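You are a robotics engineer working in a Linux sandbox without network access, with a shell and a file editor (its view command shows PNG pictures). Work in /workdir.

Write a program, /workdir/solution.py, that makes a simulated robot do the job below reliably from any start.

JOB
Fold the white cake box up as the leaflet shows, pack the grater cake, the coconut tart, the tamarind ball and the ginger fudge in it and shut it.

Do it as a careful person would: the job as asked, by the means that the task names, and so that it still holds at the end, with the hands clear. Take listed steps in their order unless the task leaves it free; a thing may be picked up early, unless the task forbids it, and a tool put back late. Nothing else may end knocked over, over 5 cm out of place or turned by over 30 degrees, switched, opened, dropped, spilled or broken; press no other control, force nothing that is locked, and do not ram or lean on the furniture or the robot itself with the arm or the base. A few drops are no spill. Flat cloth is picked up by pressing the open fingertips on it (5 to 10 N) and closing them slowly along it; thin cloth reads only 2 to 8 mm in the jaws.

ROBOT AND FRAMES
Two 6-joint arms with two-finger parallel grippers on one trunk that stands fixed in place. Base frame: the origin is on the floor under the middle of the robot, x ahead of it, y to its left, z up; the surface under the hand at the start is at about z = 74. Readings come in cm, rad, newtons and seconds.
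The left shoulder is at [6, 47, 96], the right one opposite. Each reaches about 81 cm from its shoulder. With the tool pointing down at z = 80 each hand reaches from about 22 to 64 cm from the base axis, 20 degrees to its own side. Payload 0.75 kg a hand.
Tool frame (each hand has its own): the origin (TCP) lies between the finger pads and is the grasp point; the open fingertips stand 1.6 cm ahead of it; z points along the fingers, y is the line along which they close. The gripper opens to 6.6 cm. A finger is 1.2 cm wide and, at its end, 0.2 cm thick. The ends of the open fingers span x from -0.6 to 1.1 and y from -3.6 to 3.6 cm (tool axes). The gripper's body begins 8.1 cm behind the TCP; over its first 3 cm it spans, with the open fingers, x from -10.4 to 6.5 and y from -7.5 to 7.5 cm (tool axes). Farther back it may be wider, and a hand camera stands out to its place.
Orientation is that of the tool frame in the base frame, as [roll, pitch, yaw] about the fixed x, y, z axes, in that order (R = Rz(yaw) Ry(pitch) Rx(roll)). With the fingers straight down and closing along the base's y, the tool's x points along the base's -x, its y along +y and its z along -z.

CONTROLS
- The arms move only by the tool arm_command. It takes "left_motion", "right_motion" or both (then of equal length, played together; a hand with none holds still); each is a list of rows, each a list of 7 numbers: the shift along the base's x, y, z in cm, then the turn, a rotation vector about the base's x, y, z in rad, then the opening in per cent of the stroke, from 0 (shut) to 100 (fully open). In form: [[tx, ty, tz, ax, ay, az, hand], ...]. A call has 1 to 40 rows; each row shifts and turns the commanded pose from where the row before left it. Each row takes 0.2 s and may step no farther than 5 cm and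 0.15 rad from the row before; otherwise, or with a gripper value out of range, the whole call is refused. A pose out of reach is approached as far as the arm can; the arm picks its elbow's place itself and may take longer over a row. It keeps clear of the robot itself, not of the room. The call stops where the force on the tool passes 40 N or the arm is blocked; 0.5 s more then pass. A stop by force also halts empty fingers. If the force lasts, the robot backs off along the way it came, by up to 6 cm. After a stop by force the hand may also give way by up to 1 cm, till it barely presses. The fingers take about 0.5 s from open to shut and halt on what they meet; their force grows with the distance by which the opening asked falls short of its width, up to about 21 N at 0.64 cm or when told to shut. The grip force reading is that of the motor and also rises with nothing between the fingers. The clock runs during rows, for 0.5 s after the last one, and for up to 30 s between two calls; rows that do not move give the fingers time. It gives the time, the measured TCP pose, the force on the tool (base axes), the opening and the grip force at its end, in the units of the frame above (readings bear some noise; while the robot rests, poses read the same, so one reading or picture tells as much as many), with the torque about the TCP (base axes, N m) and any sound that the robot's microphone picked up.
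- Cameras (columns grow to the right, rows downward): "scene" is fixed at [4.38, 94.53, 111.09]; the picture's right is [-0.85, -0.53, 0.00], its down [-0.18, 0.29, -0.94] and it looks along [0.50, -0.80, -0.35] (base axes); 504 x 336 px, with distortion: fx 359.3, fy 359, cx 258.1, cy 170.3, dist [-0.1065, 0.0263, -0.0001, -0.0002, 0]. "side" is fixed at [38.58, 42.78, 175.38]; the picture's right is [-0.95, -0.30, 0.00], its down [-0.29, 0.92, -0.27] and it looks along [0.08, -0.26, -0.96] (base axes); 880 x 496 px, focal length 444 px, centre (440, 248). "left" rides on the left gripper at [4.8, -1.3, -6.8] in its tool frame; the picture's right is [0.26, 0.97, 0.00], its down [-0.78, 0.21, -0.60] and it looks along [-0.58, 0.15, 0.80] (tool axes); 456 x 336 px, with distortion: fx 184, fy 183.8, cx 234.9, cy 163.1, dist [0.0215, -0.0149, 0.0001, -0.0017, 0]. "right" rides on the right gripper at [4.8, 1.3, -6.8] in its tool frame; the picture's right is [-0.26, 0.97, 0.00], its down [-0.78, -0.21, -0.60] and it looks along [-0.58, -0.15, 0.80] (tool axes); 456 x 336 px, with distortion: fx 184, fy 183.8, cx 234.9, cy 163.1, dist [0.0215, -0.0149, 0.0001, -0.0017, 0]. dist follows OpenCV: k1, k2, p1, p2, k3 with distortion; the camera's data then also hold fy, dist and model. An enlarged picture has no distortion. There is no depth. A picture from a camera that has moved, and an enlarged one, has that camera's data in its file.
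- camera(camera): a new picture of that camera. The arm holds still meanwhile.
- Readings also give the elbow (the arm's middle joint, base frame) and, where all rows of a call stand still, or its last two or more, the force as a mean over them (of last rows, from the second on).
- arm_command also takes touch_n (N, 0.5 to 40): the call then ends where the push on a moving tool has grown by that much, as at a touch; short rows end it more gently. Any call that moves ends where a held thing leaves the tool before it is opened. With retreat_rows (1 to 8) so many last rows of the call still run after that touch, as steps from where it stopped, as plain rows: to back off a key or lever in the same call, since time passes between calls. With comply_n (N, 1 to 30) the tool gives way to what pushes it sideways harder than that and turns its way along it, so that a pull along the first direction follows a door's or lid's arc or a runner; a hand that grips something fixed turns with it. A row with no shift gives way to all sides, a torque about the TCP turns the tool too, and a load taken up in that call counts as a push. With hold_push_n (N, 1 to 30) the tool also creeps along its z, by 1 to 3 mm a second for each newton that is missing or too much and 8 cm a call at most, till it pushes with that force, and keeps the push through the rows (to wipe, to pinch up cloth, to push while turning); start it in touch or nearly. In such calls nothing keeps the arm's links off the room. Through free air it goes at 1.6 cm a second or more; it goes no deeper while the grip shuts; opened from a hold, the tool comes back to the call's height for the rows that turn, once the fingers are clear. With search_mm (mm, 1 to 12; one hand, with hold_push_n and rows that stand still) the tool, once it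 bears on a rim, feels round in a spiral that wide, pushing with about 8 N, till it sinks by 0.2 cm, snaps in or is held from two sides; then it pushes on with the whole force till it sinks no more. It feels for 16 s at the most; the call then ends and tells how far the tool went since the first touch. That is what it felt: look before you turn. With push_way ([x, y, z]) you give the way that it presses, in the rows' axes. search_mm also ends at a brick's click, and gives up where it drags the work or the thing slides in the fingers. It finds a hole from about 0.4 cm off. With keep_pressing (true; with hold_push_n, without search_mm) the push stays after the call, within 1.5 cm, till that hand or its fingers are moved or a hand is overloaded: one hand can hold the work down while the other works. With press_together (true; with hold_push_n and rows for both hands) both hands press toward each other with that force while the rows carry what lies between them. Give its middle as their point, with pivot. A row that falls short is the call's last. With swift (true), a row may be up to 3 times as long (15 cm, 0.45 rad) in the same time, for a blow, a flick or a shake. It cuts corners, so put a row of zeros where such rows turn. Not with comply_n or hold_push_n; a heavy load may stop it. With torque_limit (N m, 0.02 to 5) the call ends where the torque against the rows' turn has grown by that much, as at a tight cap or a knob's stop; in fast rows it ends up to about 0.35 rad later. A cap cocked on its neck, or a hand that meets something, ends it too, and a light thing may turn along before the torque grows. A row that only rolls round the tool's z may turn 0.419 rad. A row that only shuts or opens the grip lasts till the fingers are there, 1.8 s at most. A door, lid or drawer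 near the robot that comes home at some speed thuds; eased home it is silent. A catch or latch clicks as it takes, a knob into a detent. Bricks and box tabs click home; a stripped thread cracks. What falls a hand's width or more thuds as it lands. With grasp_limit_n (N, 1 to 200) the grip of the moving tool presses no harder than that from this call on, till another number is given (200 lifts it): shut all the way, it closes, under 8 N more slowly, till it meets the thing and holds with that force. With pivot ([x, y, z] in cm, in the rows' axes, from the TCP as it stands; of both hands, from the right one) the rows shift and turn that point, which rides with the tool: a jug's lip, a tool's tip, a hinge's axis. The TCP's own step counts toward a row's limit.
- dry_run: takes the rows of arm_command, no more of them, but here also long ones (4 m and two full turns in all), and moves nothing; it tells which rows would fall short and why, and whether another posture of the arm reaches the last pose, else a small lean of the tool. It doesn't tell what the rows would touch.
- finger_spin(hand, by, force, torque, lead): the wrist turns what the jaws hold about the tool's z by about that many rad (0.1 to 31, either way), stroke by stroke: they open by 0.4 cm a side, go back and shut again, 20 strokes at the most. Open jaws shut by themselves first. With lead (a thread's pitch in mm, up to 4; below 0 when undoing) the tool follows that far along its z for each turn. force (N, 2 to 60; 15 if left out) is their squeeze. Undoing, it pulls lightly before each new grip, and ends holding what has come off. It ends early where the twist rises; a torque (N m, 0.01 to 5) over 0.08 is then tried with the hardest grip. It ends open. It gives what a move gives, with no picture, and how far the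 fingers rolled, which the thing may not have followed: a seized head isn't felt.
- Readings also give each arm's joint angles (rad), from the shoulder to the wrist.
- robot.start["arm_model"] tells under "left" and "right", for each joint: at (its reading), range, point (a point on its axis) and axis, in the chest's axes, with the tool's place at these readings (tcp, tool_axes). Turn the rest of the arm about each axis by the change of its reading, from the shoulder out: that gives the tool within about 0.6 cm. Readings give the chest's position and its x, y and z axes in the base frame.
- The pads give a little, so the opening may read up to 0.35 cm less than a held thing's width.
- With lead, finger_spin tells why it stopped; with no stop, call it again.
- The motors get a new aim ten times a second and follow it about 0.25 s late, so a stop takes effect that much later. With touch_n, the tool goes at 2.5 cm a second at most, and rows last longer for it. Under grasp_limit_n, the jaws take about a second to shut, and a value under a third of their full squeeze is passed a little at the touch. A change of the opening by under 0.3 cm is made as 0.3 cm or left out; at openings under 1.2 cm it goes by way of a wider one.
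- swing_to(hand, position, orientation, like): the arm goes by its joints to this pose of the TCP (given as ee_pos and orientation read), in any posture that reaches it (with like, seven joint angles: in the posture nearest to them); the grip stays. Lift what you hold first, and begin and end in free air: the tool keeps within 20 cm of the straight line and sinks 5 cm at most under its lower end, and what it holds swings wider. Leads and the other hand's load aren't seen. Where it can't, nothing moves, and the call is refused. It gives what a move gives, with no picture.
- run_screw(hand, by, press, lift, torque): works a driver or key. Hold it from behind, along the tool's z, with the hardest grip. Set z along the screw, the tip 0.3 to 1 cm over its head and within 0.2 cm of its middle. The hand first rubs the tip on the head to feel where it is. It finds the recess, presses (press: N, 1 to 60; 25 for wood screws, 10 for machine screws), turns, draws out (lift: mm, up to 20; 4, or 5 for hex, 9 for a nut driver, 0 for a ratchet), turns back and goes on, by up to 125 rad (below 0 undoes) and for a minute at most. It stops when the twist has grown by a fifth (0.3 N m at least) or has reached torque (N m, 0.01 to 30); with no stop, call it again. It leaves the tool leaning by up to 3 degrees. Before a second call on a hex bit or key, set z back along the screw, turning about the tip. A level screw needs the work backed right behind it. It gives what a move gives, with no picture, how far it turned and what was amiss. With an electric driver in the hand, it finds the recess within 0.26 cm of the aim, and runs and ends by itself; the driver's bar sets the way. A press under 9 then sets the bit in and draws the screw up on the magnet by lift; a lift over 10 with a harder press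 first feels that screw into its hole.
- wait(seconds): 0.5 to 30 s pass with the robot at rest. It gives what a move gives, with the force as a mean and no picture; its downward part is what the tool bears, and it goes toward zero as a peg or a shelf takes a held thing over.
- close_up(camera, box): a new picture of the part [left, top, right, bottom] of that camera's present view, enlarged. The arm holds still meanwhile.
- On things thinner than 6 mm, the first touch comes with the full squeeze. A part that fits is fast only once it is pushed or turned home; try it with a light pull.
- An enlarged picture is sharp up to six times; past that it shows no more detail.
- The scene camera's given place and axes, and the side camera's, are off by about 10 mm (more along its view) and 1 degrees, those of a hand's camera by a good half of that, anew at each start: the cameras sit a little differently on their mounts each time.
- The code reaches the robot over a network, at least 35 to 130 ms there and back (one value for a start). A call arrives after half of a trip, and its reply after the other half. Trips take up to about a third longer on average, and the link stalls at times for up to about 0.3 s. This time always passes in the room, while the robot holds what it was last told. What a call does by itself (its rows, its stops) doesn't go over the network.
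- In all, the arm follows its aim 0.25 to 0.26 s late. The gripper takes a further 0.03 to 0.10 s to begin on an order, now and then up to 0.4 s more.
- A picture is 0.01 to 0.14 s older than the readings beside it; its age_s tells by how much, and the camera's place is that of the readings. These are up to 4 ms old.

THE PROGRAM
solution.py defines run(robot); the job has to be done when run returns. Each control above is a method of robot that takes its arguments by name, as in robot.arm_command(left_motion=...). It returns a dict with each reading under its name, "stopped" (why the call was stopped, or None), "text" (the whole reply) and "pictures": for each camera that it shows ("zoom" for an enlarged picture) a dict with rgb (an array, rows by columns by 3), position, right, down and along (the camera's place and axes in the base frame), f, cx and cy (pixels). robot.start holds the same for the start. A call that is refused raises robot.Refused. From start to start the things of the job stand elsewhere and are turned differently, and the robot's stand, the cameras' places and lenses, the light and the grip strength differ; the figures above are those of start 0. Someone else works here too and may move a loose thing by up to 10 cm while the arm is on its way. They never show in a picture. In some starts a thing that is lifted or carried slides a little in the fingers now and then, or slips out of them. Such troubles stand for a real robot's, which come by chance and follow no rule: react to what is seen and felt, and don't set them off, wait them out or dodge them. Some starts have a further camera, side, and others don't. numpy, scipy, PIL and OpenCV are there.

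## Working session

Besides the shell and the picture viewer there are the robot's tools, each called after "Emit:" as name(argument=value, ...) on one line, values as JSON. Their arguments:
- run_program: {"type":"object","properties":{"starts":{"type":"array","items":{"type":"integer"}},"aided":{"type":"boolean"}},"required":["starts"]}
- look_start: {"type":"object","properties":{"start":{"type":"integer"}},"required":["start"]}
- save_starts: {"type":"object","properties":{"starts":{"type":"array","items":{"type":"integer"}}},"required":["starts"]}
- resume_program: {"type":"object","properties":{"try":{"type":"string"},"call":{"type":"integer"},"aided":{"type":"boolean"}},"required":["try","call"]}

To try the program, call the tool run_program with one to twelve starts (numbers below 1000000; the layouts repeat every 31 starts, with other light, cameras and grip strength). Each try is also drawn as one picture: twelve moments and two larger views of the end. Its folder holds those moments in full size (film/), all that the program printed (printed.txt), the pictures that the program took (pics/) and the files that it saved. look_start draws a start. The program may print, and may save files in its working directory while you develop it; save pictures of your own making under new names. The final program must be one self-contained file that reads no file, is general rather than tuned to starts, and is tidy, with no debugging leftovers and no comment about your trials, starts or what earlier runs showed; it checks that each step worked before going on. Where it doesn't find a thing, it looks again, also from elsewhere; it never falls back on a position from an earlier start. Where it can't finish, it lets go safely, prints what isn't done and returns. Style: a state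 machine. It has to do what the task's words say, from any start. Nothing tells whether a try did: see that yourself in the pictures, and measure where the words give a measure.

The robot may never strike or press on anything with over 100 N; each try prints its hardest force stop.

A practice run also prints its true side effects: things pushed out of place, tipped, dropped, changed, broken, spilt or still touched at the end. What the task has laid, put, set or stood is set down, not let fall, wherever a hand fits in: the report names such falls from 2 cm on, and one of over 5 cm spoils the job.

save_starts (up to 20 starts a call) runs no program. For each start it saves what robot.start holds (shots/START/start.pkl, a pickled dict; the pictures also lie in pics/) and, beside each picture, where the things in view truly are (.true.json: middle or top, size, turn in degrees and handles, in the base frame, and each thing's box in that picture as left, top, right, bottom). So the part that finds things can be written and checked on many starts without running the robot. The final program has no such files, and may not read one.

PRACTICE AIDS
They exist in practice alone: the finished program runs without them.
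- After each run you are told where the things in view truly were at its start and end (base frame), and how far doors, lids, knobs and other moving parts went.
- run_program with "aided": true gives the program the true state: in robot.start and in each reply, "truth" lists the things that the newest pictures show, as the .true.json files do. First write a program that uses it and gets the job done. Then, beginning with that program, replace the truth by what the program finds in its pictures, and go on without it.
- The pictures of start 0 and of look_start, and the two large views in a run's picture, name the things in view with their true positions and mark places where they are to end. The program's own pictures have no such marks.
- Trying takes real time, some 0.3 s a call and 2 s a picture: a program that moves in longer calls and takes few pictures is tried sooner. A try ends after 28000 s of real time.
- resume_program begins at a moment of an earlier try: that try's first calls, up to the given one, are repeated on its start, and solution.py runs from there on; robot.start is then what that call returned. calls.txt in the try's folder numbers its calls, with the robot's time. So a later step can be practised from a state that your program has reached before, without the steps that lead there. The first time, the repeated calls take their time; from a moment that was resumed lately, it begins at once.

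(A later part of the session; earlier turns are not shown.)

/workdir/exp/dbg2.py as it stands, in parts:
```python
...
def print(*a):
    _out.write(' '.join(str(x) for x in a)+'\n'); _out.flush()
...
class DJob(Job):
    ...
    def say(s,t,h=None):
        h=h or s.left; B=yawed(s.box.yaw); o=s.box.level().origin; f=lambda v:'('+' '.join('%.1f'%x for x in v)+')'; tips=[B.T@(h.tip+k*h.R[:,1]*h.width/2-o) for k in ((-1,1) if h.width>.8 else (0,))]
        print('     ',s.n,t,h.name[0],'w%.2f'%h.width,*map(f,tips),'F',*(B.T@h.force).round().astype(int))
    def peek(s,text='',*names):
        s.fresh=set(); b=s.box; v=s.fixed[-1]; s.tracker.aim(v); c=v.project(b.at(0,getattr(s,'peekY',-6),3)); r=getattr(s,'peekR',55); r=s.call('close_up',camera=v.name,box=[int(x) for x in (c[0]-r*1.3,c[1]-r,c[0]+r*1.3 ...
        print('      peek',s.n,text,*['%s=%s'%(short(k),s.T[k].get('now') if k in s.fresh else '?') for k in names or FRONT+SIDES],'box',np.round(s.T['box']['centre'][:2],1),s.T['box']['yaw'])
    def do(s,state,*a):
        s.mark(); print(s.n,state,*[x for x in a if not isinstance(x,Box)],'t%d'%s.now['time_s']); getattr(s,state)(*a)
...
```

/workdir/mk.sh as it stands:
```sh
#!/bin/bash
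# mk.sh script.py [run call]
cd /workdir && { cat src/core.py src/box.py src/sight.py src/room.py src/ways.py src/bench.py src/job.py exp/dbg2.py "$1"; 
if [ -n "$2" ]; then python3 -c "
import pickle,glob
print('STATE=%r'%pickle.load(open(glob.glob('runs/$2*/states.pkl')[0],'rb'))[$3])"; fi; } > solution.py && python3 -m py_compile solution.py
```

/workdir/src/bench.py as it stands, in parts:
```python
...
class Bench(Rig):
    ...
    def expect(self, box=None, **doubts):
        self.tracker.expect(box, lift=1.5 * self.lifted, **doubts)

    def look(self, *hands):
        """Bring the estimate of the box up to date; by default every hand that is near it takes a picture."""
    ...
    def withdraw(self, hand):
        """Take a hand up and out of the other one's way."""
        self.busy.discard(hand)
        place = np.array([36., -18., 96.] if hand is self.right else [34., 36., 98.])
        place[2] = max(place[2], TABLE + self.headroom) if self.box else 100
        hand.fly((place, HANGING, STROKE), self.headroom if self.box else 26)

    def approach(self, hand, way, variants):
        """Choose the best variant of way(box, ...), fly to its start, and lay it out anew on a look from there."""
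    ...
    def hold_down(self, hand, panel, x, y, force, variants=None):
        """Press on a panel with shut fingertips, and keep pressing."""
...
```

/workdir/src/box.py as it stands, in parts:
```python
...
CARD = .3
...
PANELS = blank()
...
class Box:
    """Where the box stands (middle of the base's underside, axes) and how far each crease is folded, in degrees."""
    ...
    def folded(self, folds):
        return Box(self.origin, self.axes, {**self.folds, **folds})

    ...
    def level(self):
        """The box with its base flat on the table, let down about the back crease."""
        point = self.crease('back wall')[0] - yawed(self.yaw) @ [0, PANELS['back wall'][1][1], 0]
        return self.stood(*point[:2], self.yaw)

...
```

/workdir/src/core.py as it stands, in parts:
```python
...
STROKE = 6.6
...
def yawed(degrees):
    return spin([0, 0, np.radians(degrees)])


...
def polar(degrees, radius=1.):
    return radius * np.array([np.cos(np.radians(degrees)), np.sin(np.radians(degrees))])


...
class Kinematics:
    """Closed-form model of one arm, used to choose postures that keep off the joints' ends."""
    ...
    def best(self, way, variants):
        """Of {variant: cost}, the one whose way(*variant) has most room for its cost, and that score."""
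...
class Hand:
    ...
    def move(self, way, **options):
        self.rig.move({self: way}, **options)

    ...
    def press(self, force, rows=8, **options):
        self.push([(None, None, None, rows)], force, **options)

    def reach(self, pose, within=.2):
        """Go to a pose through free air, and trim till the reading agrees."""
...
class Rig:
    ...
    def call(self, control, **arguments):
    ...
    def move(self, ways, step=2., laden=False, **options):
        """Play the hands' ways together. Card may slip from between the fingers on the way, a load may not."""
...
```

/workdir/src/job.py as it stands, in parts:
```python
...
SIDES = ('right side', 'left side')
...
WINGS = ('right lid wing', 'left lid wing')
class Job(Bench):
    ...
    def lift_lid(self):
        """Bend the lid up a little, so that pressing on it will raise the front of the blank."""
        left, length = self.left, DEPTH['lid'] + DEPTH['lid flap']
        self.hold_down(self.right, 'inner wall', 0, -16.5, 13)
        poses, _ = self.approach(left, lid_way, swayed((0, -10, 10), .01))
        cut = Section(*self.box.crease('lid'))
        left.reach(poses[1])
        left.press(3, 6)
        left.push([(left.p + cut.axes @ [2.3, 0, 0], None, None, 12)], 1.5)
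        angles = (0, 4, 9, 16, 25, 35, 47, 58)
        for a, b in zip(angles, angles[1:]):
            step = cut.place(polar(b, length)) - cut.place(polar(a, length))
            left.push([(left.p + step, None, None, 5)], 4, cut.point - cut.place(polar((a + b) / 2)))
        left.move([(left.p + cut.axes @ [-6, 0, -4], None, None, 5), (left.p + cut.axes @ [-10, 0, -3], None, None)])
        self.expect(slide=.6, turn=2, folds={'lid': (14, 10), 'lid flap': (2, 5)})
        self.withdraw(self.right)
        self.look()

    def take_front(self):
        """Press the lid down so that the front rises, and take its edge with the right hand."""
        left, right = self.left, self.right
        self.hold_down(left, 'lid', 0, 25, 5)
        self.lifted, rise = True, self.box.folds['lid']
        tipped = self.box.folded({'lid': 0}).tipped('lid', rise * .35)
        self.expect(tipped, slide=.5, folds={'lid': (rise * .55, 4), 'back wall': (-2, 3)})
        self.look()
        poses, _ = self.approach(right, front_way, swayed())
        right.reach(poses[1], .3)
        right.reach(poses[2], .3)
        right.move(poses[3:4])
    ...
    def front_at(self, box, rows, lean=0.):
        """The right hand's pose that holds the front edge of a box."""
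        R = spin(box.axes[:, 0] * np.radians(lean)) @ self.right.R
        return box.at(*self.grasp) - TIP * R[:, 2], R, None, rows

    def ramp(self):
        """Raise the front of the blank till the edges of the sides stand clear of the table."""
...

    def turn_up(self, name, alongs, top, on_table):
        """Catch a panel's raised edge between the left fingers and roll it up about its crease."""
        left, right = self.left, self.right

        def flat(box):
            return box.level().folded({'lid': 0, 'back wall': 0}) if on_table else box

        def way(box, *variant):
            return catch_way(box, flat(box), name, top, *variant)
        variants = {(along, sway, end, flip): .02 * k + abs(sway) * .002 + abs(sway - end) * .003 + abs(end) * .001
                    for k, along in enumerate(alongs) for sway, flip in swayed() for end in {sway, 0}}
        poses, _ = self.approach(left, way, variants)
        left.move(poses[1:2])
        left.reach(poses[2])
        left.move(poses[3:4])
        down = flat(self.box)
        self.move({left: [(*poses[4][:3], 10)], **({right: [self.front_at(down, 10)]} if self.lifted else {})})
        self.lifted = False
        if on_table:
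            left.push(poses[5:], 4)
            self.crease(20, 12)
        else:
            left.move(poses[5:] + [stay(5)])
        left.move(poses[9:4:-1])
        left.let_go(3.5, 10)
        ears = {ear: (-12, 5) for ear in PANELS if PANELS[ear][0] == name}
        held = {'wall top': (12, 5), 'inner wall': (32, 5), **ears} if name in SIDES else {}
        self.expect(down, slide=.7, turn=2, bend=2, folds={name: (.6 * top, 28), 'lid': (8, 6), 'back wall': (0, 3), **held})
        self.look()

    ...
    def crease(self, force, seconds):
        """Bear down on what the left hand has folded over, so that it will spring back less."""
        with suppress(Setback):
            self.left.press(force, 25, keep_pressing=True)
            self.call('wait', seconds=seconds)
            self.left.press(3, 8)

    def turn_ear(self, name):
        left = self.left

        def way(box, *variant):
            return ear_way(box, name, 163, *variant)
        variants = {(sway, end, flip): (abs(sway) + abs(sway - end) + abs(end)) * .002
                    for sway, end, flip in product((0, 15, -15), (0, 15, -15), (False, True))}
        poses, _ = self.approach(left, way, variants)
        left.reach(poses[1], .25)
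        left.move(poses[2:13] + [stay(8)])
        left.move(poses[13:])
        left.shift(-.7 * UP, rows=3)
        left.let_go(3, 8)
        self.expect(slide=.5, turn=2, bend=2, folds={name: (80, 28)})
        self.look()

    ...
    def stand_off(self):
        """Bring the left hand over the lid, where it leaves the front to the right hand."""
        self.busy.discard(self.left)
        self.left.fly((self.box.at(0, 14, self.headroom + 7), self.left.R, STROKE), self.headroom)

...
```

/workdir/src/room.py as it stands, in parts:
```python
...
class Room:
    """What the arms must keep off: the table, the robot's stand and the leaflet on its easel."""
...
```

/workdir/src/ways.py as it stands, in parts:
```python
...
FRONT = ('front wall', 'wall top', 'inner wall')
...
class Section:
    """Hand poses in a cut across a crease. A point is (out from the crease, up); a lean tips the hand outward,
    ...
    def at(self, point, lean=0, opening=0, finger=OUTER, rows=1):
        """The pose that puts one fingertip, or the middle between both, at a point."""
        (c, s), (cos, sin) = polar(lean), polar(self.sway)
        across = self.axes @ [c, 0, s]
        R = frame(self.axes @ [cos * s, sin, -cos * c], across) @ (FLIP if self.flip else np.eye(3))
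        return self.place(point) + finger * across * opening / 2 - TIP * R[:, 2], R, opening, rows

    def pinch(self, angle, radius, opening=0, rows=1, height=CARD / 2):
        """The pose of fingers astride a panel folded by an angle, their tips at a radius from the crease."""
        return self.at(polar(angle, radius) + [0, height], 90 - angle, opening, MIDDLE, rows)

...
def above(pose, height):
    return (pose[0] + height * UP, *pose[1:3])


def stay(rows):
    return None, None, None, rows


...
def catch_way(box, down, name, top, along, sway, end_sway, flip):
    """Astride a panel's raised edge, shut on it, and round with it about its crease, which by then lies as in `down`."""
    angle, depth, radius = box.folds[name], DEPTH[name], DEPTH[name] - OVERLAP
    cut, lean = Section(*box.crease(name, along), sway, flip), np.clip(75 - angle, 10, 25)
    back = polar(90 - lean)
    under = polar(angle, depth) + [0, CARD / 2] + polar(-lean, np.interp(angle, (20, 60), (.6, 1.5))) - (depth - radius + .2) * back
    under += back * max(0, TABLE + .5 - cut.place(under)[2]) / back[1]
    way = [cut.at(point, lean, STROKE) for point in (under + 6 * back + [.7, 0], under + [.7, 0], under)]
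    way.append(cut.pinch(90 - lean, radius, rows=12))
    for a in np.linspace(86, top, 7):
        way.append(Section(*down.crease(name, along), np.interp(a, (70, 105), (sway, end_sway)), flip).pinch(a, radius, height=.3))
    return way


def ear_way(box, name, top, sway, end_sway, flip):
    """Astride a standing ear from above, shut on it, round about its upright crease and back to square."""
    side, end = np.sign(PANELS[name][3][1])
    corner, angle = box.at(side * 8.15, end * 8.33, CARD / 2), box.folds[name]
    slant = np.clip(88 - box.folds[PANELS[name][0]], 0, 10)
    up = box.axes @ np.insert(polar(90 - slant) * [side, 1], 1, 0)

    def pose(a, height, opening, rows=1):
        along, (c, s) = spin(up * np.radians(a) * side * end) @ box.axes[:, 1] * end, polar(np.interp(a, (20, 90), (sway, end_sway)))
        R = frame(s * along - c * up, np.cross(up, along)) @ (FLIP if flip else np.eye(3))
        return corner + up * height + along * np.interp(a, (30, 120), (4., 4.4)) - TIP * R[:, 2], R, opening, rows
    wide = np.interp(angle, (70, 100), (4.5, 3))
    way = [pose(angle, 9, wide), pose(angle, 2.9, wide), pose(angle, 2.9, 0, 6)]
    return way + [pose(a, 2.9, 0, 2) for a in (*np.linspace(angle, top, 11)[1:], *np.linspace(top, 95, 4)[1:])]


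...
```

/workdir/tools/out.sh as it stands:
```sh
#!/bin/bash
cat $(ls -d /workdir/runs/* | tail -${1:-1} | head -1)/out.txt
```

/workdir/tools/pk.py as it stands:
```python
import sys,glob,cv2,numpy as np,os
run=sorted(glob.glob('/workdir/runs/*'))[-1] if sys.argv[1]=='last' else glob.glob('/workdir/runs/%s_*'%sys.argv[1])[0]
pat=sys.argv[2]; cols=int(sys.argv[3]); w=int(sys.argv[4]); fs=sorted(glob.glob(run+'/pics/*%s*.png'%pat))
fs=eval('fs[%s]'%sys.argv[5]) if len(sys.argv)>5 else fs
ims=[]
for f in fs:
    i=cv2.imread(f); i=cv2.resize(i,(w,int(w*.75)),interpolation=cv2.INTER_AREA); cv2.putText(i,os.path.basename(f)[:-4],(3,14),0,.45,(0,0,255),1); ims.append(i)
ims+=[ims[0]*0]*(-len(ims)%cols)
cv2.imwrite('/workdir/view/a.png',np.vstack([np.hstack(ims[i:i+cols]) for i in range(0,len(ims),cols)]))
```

Emit:
resume_program(try="156_start0", call=425, aided=true)

```text
start 0: the program ran to its end; ended at 598 s after 29 calls; force stops 1, the hardest at 40 N; side effects: none; picture: runs/157_start0/film.png
truly, at the start (base frame, cm): white cake box middle [41.0, 19.8, 74.1], turned 17.0 degrees; grater cake middle [45.0, -8.2, 75.5], turned -69.0 degrees; white cake box inside top [41.0, 19.9, 74.3], turned 17.0 degrees; coconut tart middle [47.3, -15.9, 75.4], turned -73.0 degrees; tamarind ball middle [53.0, -5.7, 75.7], turned -73.0 degrees; ginger fudge middle [55.4, -13.4, 75.4], turned 7.0 degrees; white cake box left side middle [30.9, 16.7, 74.1], turned to 0.0 degrees (shut 90.0, open 0.0); white cake box left front ear middle [34.1, 5.9, 74.1], turned to -0.0 degrees (shut 90.0, open 0.0); white cake box front wall middle [44.2, 9.1, 74.1], turned to -0.0 degrees (shut 90.0, open 0.0); white cake box wall top middle [45.0, 6.4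, 74.1], turned to -0.0 degrees (shut 90.0, open 0.0); white cake box left back ear middle [27.7, 27.3, 74.1], turned to 0.0 degrees (shut 90.0, open 0.0); cooling tray middle [50.2, -10.8, 74.6], turned -73.0 degrees; white cake box inner wall middle [45.8, 3.8, 74.1], turned to 0.0 degrees (shut 90.0, open 0.0); white cake box back wall middle [37.9, 30.4, 74.1], turned to -0.0 degrees (shut 90.0, open 0.0); white cake box right side middle [51.2, 22.8, 74.1], turned to 0.0 degrees (shut 90.0, open 0.0); white cake box right front ear middle [54.4, 12.0, 74.1], turned to -0.0 degrees (shut 90.0, open 0.0)
truly, at the end (base frame, cm): white cake box middle [37.2, 11.5, 74.1], turned -9.0 degrees; grater cake middle [45.0, -8.2, 75.5], turned -69.0 degrees; white cake box inside top [37.3, 11.6, 74.3], turned -9.0 degrees; coconut tart middle [47.3, -15.9, 75.4], turned -73.0 degrees; tamarind ball middle [53.0, -5.7, 75.7], turned -73.0 degrees; ginger fudge middle [55.4, -13.4, 75.4], turned 7.0 degrees; white cake box inner wall middle [36.0, 3.6, 76.7], turned to 90.8 degrees (shut 90.0, open 0.0); white cake box front wall middle [35.9, 2.9, 76.6], turned to 89.4 degrees (shut 90.0, open 0.0); white cake box wall top middle [36.0, 3.2, 79.1], turned to 88.4 degrees (shut 90.0, open 0.0); white cake box left side middle [29.2, 12.7, 76.6], turned to 89.7 degrees (shut 90.0, open 0.0); white cake box right side middle [45.3, 10.2, 76.6], turned to 89.8 degrees (shut 90.0, open 0.0); white cake box left back ear middle [33.2, 20.7, 76.6], turned to 86.4 degrees (shut 90.0, open 0.0); white cake box right back ear middle [43.9, 18.9, 76.6], turned to 88.4 degrees (shut 90.0, open 0.0); white cake box right lid wing middle [48.7, 32.0, 76.3], turned to 74.9 degrees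 (shut 90.0, open 0.0); white cake box back wall middle [38.9, 22.5, 74.2], turned to 2.1 degrees (shut 90.0, open 0.0); white cake box lid flap middle [42.1, 43.0, 74.7], turned to 1.4 degrees (shut 90.0, open 0.0)
truly, parts that move: white cake box left side turns from 90 (shut) to 0 (open) degrees: 0 at the start, 0 to 89.9 on the way, 89.7 at the end; white cake box left front ear turns from 90 (shut) to 0 (open) degrees: -0 at the start, -0 to 89.6 on the way, 89.6 at the end; white cake box front wall turns from 90 (shut) to 0 (open) degrees: -0 at the start, -0 to 89.4 on the way, 89.4 at the end; white cake box wall top turns from 90 (shut) to 0 (open) degrees: -0 at the start, -0 to 88.4 on the way, 88.4 at the end; white cake box left back ear turns from 90 (shut) to 0 (open) degrees: 0 at the start, 0 to 86.4 on the way, 86.4 at the end; white cake box inner wall turns from 90 (shut) to 0 (open) degrees: 0 at the start, 0 to 90.8 on the way, 90.8 at the end; white cake box back wall turns from 90 (shut) to 0 (open) degrees: -0 at the start, -0 to 8.6 on the way, 2.1 at the end; white cake box right side turns from 90 (shut) to 0 (open) degrees: 0 at the start, 0 to 89.8 on the way, 89.8 at the end
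```

```bash
cd /workdir; tools/out.sh; python3 tools/pk.py last zoom 4 330 -8:
```

```text
425 turn_up right lid wing (24, 22) 146 True t568
   430 0.89 0.3s (36.8 11.5 -11) d[-0.4 -0.3  0. ] -0 fwall=89/89 top=88/88 inner=88/91 bwall=10/8 lid=10/12 Lside=89/90 Lfear=92/90 Lbear=86/86 Rside=89/90 Rfear=91/? Rbear=90/88
      l [24, 20, 20, 0] m0.16
      436 q[0.13 0.58 1.78 0.53 0.78 1.1 ] hull 7.6 l w0.24 (7.5 23.9 2.4) F 10 0 -3
      peek 437  Rwing=93.3 Lwing=? flap=0.9 lid=1.4 bwall=? box [37.1 12. ] -11.0
      438 q[0.13 0.52 1.95 0.77 0.55 0.8 ] hull 7.0 l w0.20 (7.1 24.0 2.2) F 10 0 -3
      peek 439  Rwing=104.3 Lwing=? flap=0.9 lid=0.7 bwall=? box [37.1 12. ] -11.0
      440 q[0.12 0.49 2.11 1.3  0.39 0.22] hull 6.1 l w0.20 (6.8 24.0 2.0) F 9 1 -4
      peek 441  Rwing=115.2 Lwing=? flap=0.9 lid=0.3 bwall=? box [37.1 12. ] -11.0
      442 q[ 0.11  0.49  2.23  1.97  0.43 -0.51] hull 5.0 l w0.20 (6.4 24.1 2.1) F 4 -2 3
      peek 443  Rwing=124.9 Lwing=? flap=0.9 lid=-1.3 bwall=? box [37.1 12.1] -11.0
      444 q[ 0.1   0.55  2.32  2.41  0.65 -1.01] hull 2.4 l w0.20 (6.1 24.1 1.5) F 5 0 5
      peek 445  Rwing=135.1 Lwing=? flap=0.9 lid=-0.0 bwall=? box [37.1 12.1] -11.0
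      446 q[ 0.09  0.61  2.39  2.58  0.9  -1.26] hull 1.0 l w0.37 (6.0 24.3 2.1) F -3 4 38
      peek 447  Rwing=136.5 Lwing=? flap=2.0 lid=-8.5 bwall=? box [37.2 12.1] -11.0
   454 0.88 1.7s (36.8 11.3 -9) d[-0.4 -0.2  0.1] 0 bwall=2/2 lid=-1/? Rwing=75/75
END 454
```

```bash
cd /workdir; cat exp/crease_old.py; cat exp/e77.py | cut -c1-220
```

```text
def crease_way(box, name, along, sway, flip):
    """One finger stands inside while the other sweeps a standing panel over, presses it flat and lets it rise."""
    cut, depth, angle = Section(*box.crease(name, along), sway, flip), DEPTH[name], box.folds[name]

    def outside(a):
        finger, overlap = max(a, np.interp(a, (75, 120), (110, 128))), np.interp(a, (80, 110, 172), (1.8, 1.5, 1.2))
        return polar(a, depth) + [0, CARD / 2] - polar(finger, overlap) + polar(finger - 90, CARD / 2)

    def span(point, anchor):
        d = point - [-anchor, CARD]
        return cut.at(point, -np.degrees(np.arctan2(d[1], d[0])), np.linalg.norm(d), rows=2)
    first = outside(angle) + [.45, 0]
    anchor = min(np.sqrt(6.5 ** 2 - (first[1] - CARD) ** 2) - first[0], depth + .6)
    way = [above(span(first, anchor), height) for height in (7, .5)] + [span(outside(a), anchor) for a in np.linspace(angle, 150, 9)]
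    way += [span(outside(163), depth + 1), cut.at(outside(172), 3, 3, rows=4)]
    way += [cut.at(outside(a) + [0, .5], 0, 4, rows=2) for a in (160, 140, 120, 100, 85)]
    return way + [cut.at((1.2, 3.4), 0, 4, rows=2), cut.at((1.2, 10), 0, 4, rows=2)]


    def crease(self, name, along):
        """Press a standing panel right over, so that it springs back no farther than upright."""
        left = self.left

        def way(box, *variant):
            return crease_way(box.folded({'lid': 0, 'back wall': 0}), name, along, *variant)
        poses, _ = self.approach(left, way, swayed(SWAYS[:5], .004))
        left.reach(poses[1], .25)
        left.press(8, 6)
        left.push(poses[2:11], 10)
        left.push(poses[11:13] + [stay(6)], 12, keep_pressing=True)
        left.move(poses[13:])
        ears = {ear: (-8, 8) for ear in PANELS if PANELS[ear][0] == name}
        self.expect(slide=.5, turn=2, folds={name: (92, 10), **ears})
        self.look()

def run(robot):
    r=DRig(robot); r.look(); h=r.left; g=r.right; h.opening=0; g.opening=6.6; print(h.q)
    e=Edge(r.o,r.B@yawed(270),-15)
    def L(la,YB=9.0,lean=35,w=6.6,rows=5):
        t=np.radians(lean); YA=YB-w*np.cos(t); z=5.09+(8.65-YA)*np.tan(np.radians(90-la))+.25-1.25
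        return upper(e,(-YA,z),lean,w,rows)
    G=lambda y,z,rows=4:stop_pose(r,y+.9,z+.3,48,w=3,rows=rows)
    h.move([L(54,10.8,rows=8),L(62,10.6),L(67,9.6)]); r.say('lowered',pic=(-2,14)); print(h.q)
    if r.T['lid']['now']<62: return
    g.move([G(-14,4.5),G(-14,11.5)]); r.say('back',g,pic=(-2,14))
    for p in ((-11,11),(-9.3,9.8),(-8.1,8.9),(-6.8,8.6),(-6.,8.4)): g.move([G(*p)]); r.say('tuck %s'%(p,),g,pic=(-2,14))
    r.move({h:[L(82,9.5,rows=8)],g:[G(-6.8,6.3,8)]}); r.say('in',g,pic=(-2,14))
    g.move([G(-12,8)]); r.say('out',g,pic=(-2,14))
    h.move([L(90,9.5)]); r.say('down',pic=(0,14)); h.press(8,8); r.say('pressed',pic=(0,14)); print('MARK',r.n); h.shift(r.B@[0,8,10]); r.say('off',pic=(0,14)); r.right.shift(r.B@[0,-4,6]); r.call('wait',seconds=30); r.s
    r.save()
```

```bash
cd /workdir; python3 - <<'E'
import re
s=open('src/ways.py').read()
s=s.replace("""    for a in np.linspace(86, top, 7):
        way.append(Section(*down.crease(name, along), np.interp(a, (70, 105), (sway, end_sway)), flip).pinch(a, radius, height=.3))
    return way
""","""    for a in (86, 98, 110, 122):
        cut = Section(*down.crease(name, along), np.interp(a, (70, 105), (sway, end_sway)), flip)
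        way.append(cut.pinch(a, radius, height=.3))
    return way + flatten_way(cut, depth, top)


def flatten_way(cut, depth, top):
    \"\"\"From the pinch: the inner finger goes to stand on the card, the outer one presses the panel over and lets it rise.\"\"\"
    def span(angle, rows):
        point = polar(angle, depth - 1.6) + polar(angle - 90, CARD / 2) + [0, CARD / 2]
        d = point - [-depth - .7, CARD]
        return cut.at(point, -np.degrees(np.arctan2(d[1], d[0])), np.linalg.norm(d), rows=rows)
    way = [span(angle, rows) for angle, rows in zip(np.linspace(130, top, 4), (10, 4, 4, 4))]
    return way + [cut.at(point, 0, 4, rows=4) for point in (polar(130, depth - .6), (1.2, depth - .5), (1.2, 10))]
""")
open('src/ways.py','w').write(s)
s=open('src/job.py').read()
a=s.index("    def turn_up(self"); b=s.index("    def turn_ear(self")
s=s[:a]+'''    def turn_up(self, name, alongs, top, seconds):
        """Catch a panel's raised edge between the left fingers, roll it up and press it over so far that it springs back upright."""
        left, right = self.left, self.right

        def flat(box):
            return box.level().folded({'lid': 0, 'back wall': 0})

        def way(box, *variant):
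            return catch_way(box, flat(box), name, top, *variant)
        variants = {(along, sway, end, flip): .02 * k + abs(sway) * .002 + abs(sway - end) * .003 + abs(end) * .001
                    for k, along in enumerate(alongs) for sway, flip in swayed() for end in {sway, 0}}
        poses, _ = self.approach(left, way, variants)
        left.move(poses[1:2])
        left.reach(poses[2])
        left.move(poses[3:4])
        down = flat(self.box)
        self.move({left: [(*poses[4][:3], 10)], **({right: [self.front_at(down, 10)]} if self.lifted else {})})
        self.lifted = False
        left.push(poses[5:9], 4)
        left.press(8, 4)
        left.push(poses[9:12] + [stay(6)], 11, keep_pressing=True)
        self.call('wait', seconds=seconds)
        left.move(poses[12:])
        ears = {ear: (-12, 5) for ear in PANELS if PANELS[ear][0] == name}
        held = {'wall top': (12, 5), 'inner wall': (32, 5), **ears} if name in SIDES else {}
        self.expect(down, slide=.7, turn=2, bend=2, folds={name: (.6 * top - 3, 28), 'lid': (8, 6), 'back wall': (0, 3), **held})
        self.look()

    def raise_side(self, name):
        if self.box.folds[name] < 35:
            self.ramp()
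        self.turn_up(name, (-2, -.5), 156, 3)

'''+s[b:]
open('src/job.py','w').write(s)
E
cat > exp/s9.py <<'E'
def script(j):
    left=j.left; j.peekY=22; j.peekR=60
    push=left.push
    def slow(way,force,*a,**k):
        push(way,force,*a,**k); j.say('hull %.1f'%((left.p+left.kin.HULL@left.R.T)[:,2].min()-74)); j.peek('',*WINGS,'lid flap','lid')
    left.push=slow
    for name,alongs in (('right lid wing',(24,22)),('left lid wing',(24,22)),('lid flap',(0,-3,3))):
        j.do('turn_up',name,alongs,174,8)
E
./mk.sh exp/s9.py 156 425
```

```text
(no output)
```

Emit:
resume_program(try="156_start0", call=425, aided=true)

```text
start 0: the program ran to its end; ended at 680 s after 66 calls; force stops 0; side effects: sweet box is still touched; picture: runs/158_start0/film.png
truly, at the start (base frame, cm): white cake box middle [41.0, 19.8, 74.1], turned 17.0 degrees; grater cake middle [45.0, -8.2, 75.5], turned -69.0 degrees; white cake box inside top [41.0, 19.9, 74.3], turned 17.0 degrees; coconut tart middle [47.3, -15.9, 75.4], turned -73.0 degrees; tamarind ball middle [53.0, -5.7, 75.7], turned -73.0 degrees; ginger fudge middle [55.4, -13.4, 75.4], turned 7.0 degrees; white cake box left side middle [30.9, 16.7, 74.1], turned to 0.0 degrees (shut 90.0, open 0.0); white cake box left front ear middle [34.1, 5.9, 74.1], turned to -0.0 degrees (shut 90.0, open 0.0); white cake box front wall middle [44.2, 9.1, 74.1], turned to -0.0 degrees (shut 90.0, open 0.0); white cake box wall top middle [45.0, 6.4, 74.1], turned to -0.0 degrees (shut 90.0, open 0.0); white cake box left back ear middle [27.7, 27.3, 74.1], turned to 0.0 degrees (shut 90.0, open 0.0); cooling tray middle [50.2, -10.8, 74.6], turned -73.0 degrees; white cake box inner wall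 middle [45.8, 3.8, 74.1], turned to 0.0 degrees (shut 90.0, open 0.0); white cake box back wall middle [37.9, 30.4, 74.1], turned to -0.0 degrees (shut 90.0, open 0.0); white cake box right side middle [51.2, 22.8, 74.1], turned to 0.0 degrees (shut 90.0, open 0.0); white cake box right front ear middle [54.4, 12.0, 74.1], turned to -0.0 degrees (shut 90.0, open 0.0)
truly, at the end (base frame, cm): white cake box middle [37.8, 12.0, 74.1], turned -16.0 degrees; grater cake middle [45.0, -8.2, 75.5], turned -69.0 degrees; white cake box inside top [37.8, 12.2, 74.3], turned -16.0 degrees; coconut tart middle [47.3, -15.9, 75.4], turned -73.0 degrees; tamarind ball middle [53.0, -5.7, 75.7], turned -73.0 degrees; ginger fudge middle [55.4, -13.4, 75.4], turned 7.0 degrees; white cake box lid flap middle [45.7, 40.0, 78.0], turned to 103.2 degrees (shut 90.0, open 0.0); white cake box inner wall middle [35.7, 4.3, 76.7], turned to 90.8 degrees (shut 90.0, open 0.0); white cake box front wall middle [35.5, 3.6, 76.6], turned to 89.4 degrees (shut 90.0, open 0.0); white cake box wall top middle [35.5, 4.0, 79.1], turned to 88.4 degrees (shut 90.0, open 0.0); white cake box left side middle [29.9, 14.2, 76.6], turned to 89.6 degrees (shut 90.0, open 0.0); white cake box right side middle [45.7, 9.8, 76.6], turned to 89.7 degrees (shut 90.0, open 0.0); white cake box left front ear middle [30.5, 5.4, 76.6], turned to 89.6 degrees (shut 90.0, open 0.0); white cake box lid middle [43.7, 32.9, 75.2], turned to 4.2 degrees (shut 90.0, open 0.0); white cake box right back ear middle [45.3, 18.6, 76.6], turned to 88.3 degrees (shut 90.0, open 0.0); white cake box left back ear middle [34.9, 21.6, 76.6], turned to 86.3 degrees (shut 90.0, open 0.0)
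truly, parts that move: white cake box left side turns from 90 (shut) to 0 (open) degrees: 0 at the start, 0 to 89.7 on the way, 89.6 at the end; white cake box left front ear turns from 90 (shut) to 0 (open) degrees: -0 at the start, -0 to 89.6 on the way, 89.6 at the end; white cake box front wall turns from 90 (shut) to 0 (open) degrees: -0 at the start, -0 to 89.4 on the way, 89.4 at the end; white cake box wall top turns from 90 (shut) to 0 (open) degrees: -0 at the start, -0 to 88.4 on the way, 88.4 at the end; white cake box left back ear turns from 90 (shut) to 0 (open) degrees: 0 at the start, 0 to 86.4 on the way, 86.3 at the end; white cake box inner wall turns from 90 (shut) to 0 (open) degrees: 0 at the start, 0 to 90.8 on the way, 90.8 at the end; white cake box back wall turns from 90 (shut) to 0 (open) degrees: -0 at the start, -0 to 8.6 on the way, 1.6 at the end; white cake box right side turns from 90 (shut) to 0 (open) degrees: 0 at the start, 0 to 89.8 on the way, 89.7 at the end
```

```bash
cd /workdir; tools/out.sh; python3 tools/pk.py last zoom 4 330 -8:
```

```text
425 turn_up right lid wing (24, 22) 174 8 t568
   430 0.89 0.3s (36.8 11.5 -11) d[-0.4 -0.3  0. ] -0 fwall=89/89 top=88/88 inner=88/91 bwall=10/8 lid=10/12 Lside=89/90 Lfear=93/90 Lbear=86/86 Rside=89/90 Rfear=91/? Rbear=90/88
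      l [24, 20, 20, 0] m0.24
      436 hull 4.8 l w3.50 (8.1 24.4 2.4) (5.2 24.4 0.4) F 15 0 8
      peek 437  Rwing=93.8 Lwing=? flap=0.9 lid=-0.0 box [37.1 12.1] -10.0
      438 hull 4.7 l w3.50 (8.1 24.4 2.4) (5.2 24.4 0.4) F 13 1 14
      peek 439  Rwing=93.8 Lwing=? flap=0.9 lid=-0.0 box [37.1 12.1] -10.0
      440 hull 5.8 l w2.65 (5.3 24.1 0.7) (2.7 24.2 0.4) F 1 3 15
      peek 441  Rwing=162.2 Lwing=? flap=0.9 lid=-0.0 box [37.  12.1] -9.0
   447 0.85 1.6s (36.4 11.9 -7) d[-0.4 -0.2  0. ] -1 bwall=2/? lid=4/4 Rwing=98/97
447 turn_up left lid wing (24, 22) 174 8 t606
   452 0.78 0.7s (36.4 11.9 -7) d[-0.4 -0.2  0. ] 0
      l [24, -30, -30, 1] m-0.06
      458 hull 3.0 l w3.60 (-3.5 23.9 0.5) (-6.6 24.0 2.3) F -11 1 7
      peek 459  Rwing=? Lwing=0.2 flap=? lid=-0.0 box [37.7 11.8] -14.0
      460 hull 3.0 l w3.47 (-3.3 23.9 0.5) (-6.3 24.0 2.3) F -13 2 15
      peek 461  Rwing=? Lwing=0.2 flap=? lid=-0.0 box [37.7 11.8] -14.0
      462 hull 3.3 l w2.07 (-3.0 23.8 0.4) (-5.0 23.8 0.6) F -4 3 17
      peek 463  Rwing=? Lwing=0.2 flap=? lid=-0.0 box [37.7 11.8] -15.0
   469 0.84 1.6s (37.3 11.6 -15) d[-0.5 -0.2  0.1] -0 Lwing=13/0
469 turn_up lid flap (0, -3, 3) 174 8 t642
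   474 0.82 0.2s (37.3 11.7 -15) d[-0.5 -0.1  0.1] -0 Lwing=10/?
      l [0, 0, 0, 1] m0.58
      480 hull 5.7 l w3.47 (0.5 27.4 0.4) (0.5 30.4 2.2) F -3 9 10
      peek 481  Rwing=96.9 Lwing=? flap=99.8 lid=-0.0 box [37.8 12. ] -16.0
      482 hull 5.7 l w3.47 (0.5 27.3 0.4) (0.6 30.3 2.1) F -5 10 14
      peek 483  Rwing=96.9 Lwing=? flap=101.0 lid=-0.0 box [37.8 12. ] -16.0
      484 hull 8.1 l w2.58 (0.7 24.7 0.4) (0.7 27.3 0.7) F 0 7 14
      peek 485  Rwing=96.9 Lwing=0.3 flap=172.0 lid=-0.0 box [37.8 12. ] -16.0
   491 0.85 1.7s (37.4 11.8 -16) d[-0.4 -0.2  0. ] 0 flap=105/103
END 491
```

```bash
cd /workdir; cat > tools/off.py <<'E'
import pickle,numpy as np
exec(''.join(open('/workdir/src/%s.py'%n).read() for n in ('core','box','sight','room','ways','bench','job')))
np.set_printoptions(precision=2,suppress=True,linewidth=200)
st=pickle.load(open('/workdir/shots/0/start.pkl','rb'))
room=Room()
KL,KR=(Kinematics(st['arm_model'][n],np.array(st['chest position']),room) for n in ('left','right'))
UPB={k:90 for k in PANELS if 'side' in k or 'ear' in k or k in FRONT}
E
cat > tools/k1.py <<'E'
exec(open('/workdir/tools/off.py').read())
def sc(box,name,alongs):
    flat=box.folded({'lid':0,'back wall':0})
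    variants = {(along, sway, end, flip): .02 * k + abs(sway) * .002 + abs(sway - end) * .003 + abs(end) * .001 for k, along in enumerate(alongs) for sway, flip in swayed() for end in {sway, 0}}
    s,v=KL.best(lambda *v:catch_way(box,flat,name,174,*v),variants); return '%5.2f %3d %3d %d'%(s,v[1],v[2],v[3])
for yaw in (0,-12,-24):
  for y in (11,20):
    for x in (35,38,41,44):
        b=Box([x,y,74],yawed(yaw),{**UPB,'lid':12,'back wall':8})
        print(x,y,yaw,'|',sc(b,'right lid wing',(24,)),'|',sc(b,'left lid wing',(24,)),'|',sc(b,'lid flap',(0,)),flush=True)
E
time python3 tools/k1.py
```

```text
35 11 0 |  0.22 -10 -10 1 | -0.34 -10 -10 0 |  0.25   0   0 1
38 11 0 |  0.16 -10 -10 1 | -0.13   0   0 0 |  0.25   0   0 1
41 11 0 |  0.16  30  30 0 |  0.08   0   0 0 |  0.25   0   0 1
44 11 0 |  0.11  30  30 0 |  0.25   0   0 0 |  0.25   0   0 1
35 20 0 |  0.19 -20 -20 1 | -0.34 -10 -10 0 |  0.25   0   0 1
38 20 0 |  0.19 -20 -20 1 | -0.13   0   0 0 |  0.25   0   0 1
41 20 0 |  0.19  20  20 0 |  0.08   0   0 0 |  0.25   0   0 1
44 20 0 |  0.16  30  30 0 |  0.25   0   0 0 |  0.25   0   0 1
35 11 -12 |  0.19  20  20 0 | -0.02 -10 -10 0 |  0.25   0   0 1
38 11 -12 |  0.11  30  30 0 |  0.25   0   0 0 |  0.25   0   0 1
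41 11 -12 | -0.45  30  30 0 |  0.25   0   0 0 |  0.25   0   0 1
44 11 -12 | -1.42  30  30 0 |  0.25   0   0 0 |  0.25   0   0 1
35 20 -12 |  0.19 -20 -20 1 |  0.04 -30 -30 1 |  0.25   0   0 1
38 20 -12 |  0.19  20  20 0 |  0.18   0   0 0 |  0.25   0   0 1
41 20 -12 | -0.02  30  30 0 |  0.22  10  10 0 |  0.25   0   0 1
44 20 -12 | -0.95  30  30 1 |  0.22  10  10 0 |  0.25   0   0 1
35 11 -24 | -0.32  30  30 1 |  0.23   0   0 0 |  0.25   0   0 1
38 11 -24 | -1.26  30  30 1 |  0.24   0   0 0 |  0.25   0   0 1
41 11 -24 | -2.20  30  30 1 |  0.23   0   0 0 |  0.25   0   0 1
44 11 -24 | -3.15  30  30 1 |  0.21   0   0 0 |  0.25   0   0 1
35 20 -24 |  0.17  10  10 0 |  0.20  10  10 0 |  0.25   0   0 1
38 20 -24 | -0.13 -30 -30 1 |  0.21  10  10 0 |  0.25   0   0 1
41 20 -24 | -0.80 -30 -30 1 |  0.21  10  10 0 |  0.25   0   0 1
44 20 -24 | -1.69 -30 -30 1 |  0.22  10  10 0 |  0.25   0   0 1
real	0m3.867s
user	0m3.988s
sys	0m0.047s
```

```bash
cd /workdir; python3 - <<'E'
s=open('src/ways.py').read()
s=s.replace("""    way = [span(angle, rows) for angle, rows in zip(np.linspace(130, top, 4), (10, 4, 4, 4))]
    return way + [cut""","""    way = [(*above(span(130, 1), .7), 10)] + [span(angle, 4) for angle in np.linspace(130, top, 4)[1:]]
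    return way + [cut""")
open('src/ways.py','w').write(s)
s=open('src/job.py').read()
s=s.replace("""        left.push(poses[5:9], 4)
        left.press(8, 4)
""","""        left.push(poses[5:8], 4)
        left.move(poses[8:9])
        left.press(8, 5)
""")
s=s.replace("""        self.hold_down(self.right, 'inner wall', 0, -16.5, 13)
        poses, _ = self.approach(left, lid_way""","""        self.hold_box()
        poses, _ = self.approach(left, lid_way""")
s=s.replace("""        self.expect(slide=.6, turn=2, folds={'lid': (14, 10), 'lid flap': (2, 5)})
        self.withdraw(self.right)
        self.look()
""","""        self.expect(slide=.6, turn=2, folds={'lid': (14, 10), 'lid flap': (2, 5)})
        if not self.front_locked:
            self.withdraw(self.right)
        self.look()

    def hold_box(self):
        \"\"\"Keep the box down and in place with the right hand.\"\"\"
        if not self.front_locked:
            self.hold_down(self.right, 'inner wall', 0, -16.5, 13)
        elif self.right not in self.busy:
            self.stand_off()
            self.hold_down(self.right, 'base', 0, -1, 11)

    front_locked = property(lambda self: self.box.folds['front wall'] > 80 and self.box.folds['inner wall'] > 70)
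""")
open('src/job.py','w').write(s)
E
cat > exp/s9.py <<'E'
def script(j):
    left=j.left; j.peekY=22; j.peekR=60
    push=left.push
    def slow(way,force,*a,**k):
        push(way,force,*a,**k)
        if force>5: j.say('hull %.1f'%((left.p+left.kin.HULL@left.R.T)[:,2].min()-74)); j.peek('',*WINGS,'lid flap','lid')
    left.push=slow
    for name,alongs in (('right lid wing',(24,22)),('left lid wing',(24,22)),('lid flap',(0,-3,3))):
        h=j.box.crease(name,alongs[0])[0][2]-74; print('height',h)
        if h<1.7: j.do('lift_lid')
        j.do('turn_up',name,alongs,174,8)
E
./mk.sh exp/s9.py 156 425
```

```text
(no output)
```

Emit:
resume_program(try="156_start0", call=425, aided=true)

```text
start 0: the program ran to its end; ended at 621 s after 32 calls; force stops 0; side effects: sweet box is still touched; picture: runs/159_start0/film.png
truly, at the start (base frame, cm): white cake box middle [41.0, 19.8, 74.1], turned 17.0 degrees; grater cake middle [45.0, -8.2, 75.5], turned -69.0 degrees; white cake box inside top [41.0, 19.9, 74.3], turned 17.0 degrees; coconut tart middle [47.3, -15.9, 75.4], turned -73.0 degrees; tamarind ball middle [53.0, -5.7, 75.7], turned -73.0 degrees; ginger fudge middle [55.4, -13.4, 75.4], turned 7.0 degrees; white cake box left side middle [30.9, 16.7, 74.1], turned to 0.0 degrees (shut 90.0, open 0.0); white cake box left front ear middle [34.1, 5.9, 74.1], turned to -0.0 degrees (shut 90.0, open 0.0); white cake box front wall middle [44.2, 9.1, 74.1], turned to -0.0 degrees (shut 90.0, open 0.0); white cake box wall top middle [45.0, 6.4, 74.1], turned to -0.0 degrees (shut 90.0, open 0.0); white cake box left back ear middle [27.7, 27.3, 74.1], turned to 0.0 degrees (shut 90.0, open 0.0); cooling tray middle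 [50.2, -10.8, 74.6], turned -73.0 degrees; white cake box inner wall middle [45.8, 3.8, 74.1], turned to 0.0 degrees (shut 90.0, open 0.0); white cake box back wall middle [37.9, 30.4, 74.1], turned to -0.0 degrees (shut 90.0, open 0.0); white cake box right side middle [51.2, 22.8, 74.1], turned to 0.0 degrees (shut 90.0, open 0.0); white cake box right front ear middle [54.4, 12.0, 74.1], turned to -0.0 degrees (shut 90.0, open 0.0)
truly, at the end (base frame, cm): white cake box middle [36.7, 12.3, 74.1], turned -5.0 degrees; grater cake middle [45.0, -8.2, 75.5], turned -69.0 degrees; white cake box inside top [36.7, 12.5, 74.3], turned -5.0 degrees; coconut tart middle [47.3, -15.9, 75.4], turned -73.0 degrees; tamarind ball middle [53.0, -5.7, 75.7], turned -73.0 degrees; ginger fudge middle [55.4, -13.4, 75.4], turned 7.0 degrees; white cake box left lid wing middle [29.0, 35.0, 75.7], turned to 0.5 degrees (shut 90.0, open 0.0); white cake box inner wall middle [36.0, 4.4, 76.7], turned to 90.8 degrees (shut 90.0, open 0.0); white cake box front wall middle [36.0, 3.7, 76.6], turned to 89.4 degrees (shut 90.0, open 0.0); white cake box wall top middle [36.0, 4.0, 79.1], turned to 88.4 degrees (shut 90.0, open 0.0); white cake box right side middle [44.9, 11.6, 76.6], turned to 89.8 degrees (shut 90.0, open 0.0); white cake box right front ear middle [41.2, 3.6, 76.6], turned to 89.6 degrees (shut 90.0, open 0.0); white cake box left side middle [28.6, 13.0, 76.6], turned to 89.7 degrees (shut 90.0, open 0.0); white cake box left front ear middle [30.8, 4.5, 76.6], turned to 89.6 degrees (shut 90.0, open 0.0); white cake box right back ear middle [42.8, 20.2, 76.6], turned to 88.4 degrees (shut 90.0, open 0.0); white cake box left back ear middle [32.1, 21.3,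 76.6], turned to 86.4 degrees (shut 90.0, open 0.0)
truly, parts that move: white cake box left side turns from 90 (shut) to 0 (open) degrees: 0 at the start, 0 to 89.7 on the way, 89.7 at the end; white cake box left front ear turns from 90 (shut) to 0 (open) degrees: -0 at the start, -0 to 89.6 on the way, 89.6 at the end; white cake box front wall turns from 90 (shut) to 0 (open) degrees: -0 at the start, -0 to 89.4 on the way, 89.4 at the end; white cake box wall top turns from 90 (shut) to 0 (open) degrees: -0 at the start, -0 to 88.4 on the way, 88.4 at the end; white cake box left back ear turns from 90 (shut) to 0 (open) degrees: 0 at the start, 0 to 86.4 on the way, 86.4 at the end; white cake box inner wall turns from 90 (shut) to 0 (open) degrees: 0 at the start, 0 to 90.8 on the way, 90.8 at the end; white cake box back wall turns from 90 (shut) to 0 (open) degrees: -0 at the start, -0 to 8.6 on the way, 8.5 at the end; white cake box right side turns from 90 (shut) to 0 (open) degrees: 0 at the start, 0 to 89.8 on the way, 89.8 at the end
```

```bash
cd /workdir; tools/out.sh; python3 tools/pk.py last zoom 4 330 -8:
```

```text
height 4.551168129470298
425 turn_up right lid wing (24, 22) 174 8 t568
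   430 0.89 0.3s (36.8 11.5 -11) d[-0.4 -0.3  0. ] -0 fwall=89/89 top=88/88 inner=88/91 bwall=10/8 lid=10/12 Lside=89/90 Lfear=93/90 Lbear=86/86 Rside=89/90 Rfear=91/? Rbear=90/88
      l [24, 20, 20, 0] m0.24
      438 hull 5.1 l w3.77 (6.5 24.3 2.4) (3.3 24.3 0.4) F -7 1 16
      peek 439  Rwing=99.4 Lwing=? flap=0.8 lid=-0.0 box [36.9 12.2] -8.0
      440 hull 5.7 l w2.48 (6.2 24.2 0.7) (3.8 24.2 0.3) F -5 3 14
      peek 441  Rwing=98.1 Lwing=? flap=0.8 lid=-0.0 box [36.9 12.2] -8.0
   447 0.87 1.7s (36.3 12.1 -5) d[-0.4 -0.2  0. ] -0 bwall=3/? lid=6/6 Rwing=60/60
height 1.8701652221833172
447 turn_up left lid wing (24, 22) 174 8 t607
   452 0.86 0.3s (36.2 12.1 -5) d[-0.5 -0.2  0.1] -0
      l [24, 0, 0, 0] m-0.25
  ! 454 left  n: row 2 (row 2: the arm would meet the robot's body; short by 1.6 cm and 0.0 rad)
  ! 455 left  n: row 1 (row 1: the arm would meet the robot's body; short by 2.0 cm and 0.0 rad)
  ! 456 left  n: row 1 (row 1: the arm would meet the robot's body; short by 2.0 cm and 0.0 rad)
  ! 457 left  n: row 1 (row 1: the arm would meet the robot's body; short by 2.0 cm and 0.0 rad)
EXC 457 in do
    s.mark(); print(s.n,state,*[x for x in a if not isinstance(x,Box)],'t%d'%s.now['time_s']); getattr(s,state)(*a)
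                                                                                               ~~~~~~~~~~~~~~~~^^^^
  File "solution.py", line 1258, in turn_up
    left.reach(poses[2])
    ~~~~~~~~~~^^^^^^^^^^
  File "solution.py", line 229, in reach
    raise Setback('the %s hand did not get to its pose' % self.name)
<run_path>.Setback: the left hand did not get to its pose

END 457
```

```bash
cd /workdir; python3 - <<'E'
s=open('src/ways.py').read()
a=s.index("def flatten_way"); b=s.index("def ear_way")
s=s[:a]+'''def flatten_way(cut, depth, top):
    """The inner finger goes to stand on the card, while the outer one sweeps a standing panel over and lets it rise."""
    def outside(angle):
        finger, overlap = max(angle, np.interp(angle, (75, 120), (110, 128))), np.interp(angle, (80, 110, 172), (1.8, 1.5, 1.3))
        return polar(angle, depth) + [0, CARD / 2] - polar(finger, overlap) + polar(finger - 90, CARD / 2)

    def span(angle):
        d = outside(angle) - [-min(depth + .7, 4.9), CARD]
        return cut.at(outside(angle), -np.degrees(np.arctan2(d[1], d[0])), min(np.linalg.norm(d), STROKE), rows=3)
    way = [(*above(span(90), .6), 10)] + [span(angle) for angle in np.linspace(90, top, 8)[1:]]
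    return way + [cut.at(point, 0, 4, rows=4) for point in (polar(130, depth - .6), (1.2, depth - .5), (1.2, 10))]


'''+s[b:]
s=s.replace("for a in (86, 98, 110, 122):","for a in (86, 98, 110, 122, 100):").replace("np.interp(a, (70, 105), (sway, end_sway)), flip)\n        way.append(cut.pinch","np.interp(a, (70, 98), (sway, end_sway)), flip)\n        way.append(cut.pinch")
open('src/ways.py','w').write(s)
s=open('src/job.py').read()
s=s.replace("""        left.move(poses[8:9])
        left.press(8, 5)
        left.push(poses[9:12] + [stay(6)], 11, keep_pressing=True)
        self.call('wait', seconds=seconds)
        left.move(poses[12:])
""","""        left.move(poses[8:10])
        left.press(8, 5)
        left.push(poses[10:-3] + [stay(6)], 11, keep_pressing=True)
        self.call('wait', seconds=seconds)
        left.move(poses[-3:])
""")
open('src/job.py','w').write(s)
E
sed -i 's/if h<1.7/if h<2/' exp/s9.py; ./mk.sh exp/s9.py 156 425
```

```text
(no output)
```

Emit:
resume_program(try="156_start0", call=425, aided=true)

```text
start 0: the program ran to its end; ended at 644 s after 49 calls; force stops 0; side effects: sweet box is still touched; sweet box left dust is still touched; picture: runs/160_start0/film.png
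truly, at the start (base frame, cm): white cake box middle [41.0, 19.8, 74.1], turned 17.0 degrees; grater cake middle [45.0, -8.2, 75.5], turned -69.0 degrees; white cake box inside top [41.0, 19.9, 74.3], turned 17.0 degrees; coconut tart middle [47.3, -15.9, 75.4], turned -73.0 degrees; tamarind ball middle [53.0, -5.7, 75.7], turned -73.0 degrees; ginger fudge middle [55.4, -13.4, 75.4], turned 7.0 degrees; white cake box left side middle [30.9, 16.7, 74.1], turned to 0.0 degrees (shut 90.0, open 0.0); white cake box left front ear middle [34.1, 5.9, 74.1], turned to -0.0 degrees (shut 90.0, open 0.0); white cake box front wall middle [44.2, 9.1, 74.1], turned to -0.0 degrees (shut 90.0, open 0.0); white cake box wall top middle [45.0, 6.4, 74.1], turned to -0.0 degrees (shut 90.0, open 0.0); white cake box left back ear middle [27.7, 27.3, 74.1], turned to 0.0 degrees (shut 90.0, open 0.0); cooling tray middle [50.2, -10.8, 74.6], turned -73.0 degrees; white cake box inner wall middle [45.8, 3.8, 74.1], turned to 0.0 degrees (shut 90.0, open 0.0); white cake box back wall middle [37.9, 30.4, 74.1], turned to -0.0 degrees (shut 90.0, open 0.0); white cake box right side middle [51.2, 22.8, 74.1], turned to 0.0 degrees (shut 90.0, open 0.0); white cake box right front ear middle [54.4, 12.0, 74.1], turned to -0.0 degrees (shut 90.0, open 0.0)
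truly, at the end (base frame, cm): white cake box middle [36.6, 12.3, 74.1], turned -3.0 degrees; grater cake middle [45.0, -8.2, 75.5], turned -69.0 degrees; white cake box inside top [36.6, 12.5, 74.3], turned -3.0 degrees; coconut tart middle [47.3, -15.9, 75.4], turned -73.0 degrees; tamarind ball middle [53.0, -5.7, 75.7], turned -73.0 degrees; ginger fudge middle [55.4, -13.4, 75.4], turned 7.0 degrees; white cake box left lid wing middle [27.8, 28.2, 83.9], turned to -1.2 degrees (shut 90.0, open 0.0); white cake box inner wall middle [36.2, 4.3, 76.7], turned to 90.8 degrees (shut 90.0, open 0.0); white cake box front wall middle [36.2, 3.6, 76.6], turned to 89.4 degrees (shut 90.0, open 0.0); white cake box wall top middle [36.2, 4.0, 79.1], turned to 88.3 degrees (shut 90.0, open 0.0); white cake box right side middle [44.8, 11.9, 76.6], turned to 89.7 degrees (shut 90.0, open 0.0); white cake box right front ear middle [41.4, 3.7, 76.6], turned to 89.6 degrees (shut 90.0, open 0.0); white cake box left side middle [28.5, 12.7, 76.6], turned to 89.6 degrees (shut 90.0, open 0.0); white cake box left front ear middle [31.0, 4.2, 76.6], turned to 89.6 degrees (shut 90.0, open 0.0); white cake box right back ear middle [42.4, 20.4, 76.6], turned to 88.4 degrees (shut 90.0, open 0.0); white cake box left back ear middle [31.6, 21.1, 76.6], turned to 86.4 degrees (shut 90.0, open 0.0)
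truly, parts that move: white cake box left side turns from 90 (shut) to 0 (open) degrees: 0 at the start, 0 to 89.7 on the way, 89.6 at the end; white cake box left front ear turns from 90 (shut) to 0 (open) degrees: -0 at the start, -0 to 89.6 on the way, 89.6 at the end; white cake box front wall turns from 90 (shut) to 0 (open) degrees: -0 at the start, -0 to 89.4 on the way, 89.4 at the end; white cake box wall top turns from 90 (shut) to 0 (open) degrees: -0 at the start, -0 to 88.4 on the way, 88.3 at the end; white cake box left back ear turns from 90 (shut) to 0 (open) degrees: 0 at the start, 0 to 86.4 on the way, 86.4 at the end; white cake box inner wall turns from 90 (shut) to 0 (open) degrees: 0 at the start, 0 to 90.8 on the way, 90.8 at the end; white cake box back wall turns from 90 (shut) to 0 (open) degrees: -0 at the start, -0 to 8.6 on the way, 8.5 at the end; white cake box right side turns from 90 (shut) to 0 (open) degrees: 0 at the start, 0 to 89.8 on the way, 89.7 at the end
```

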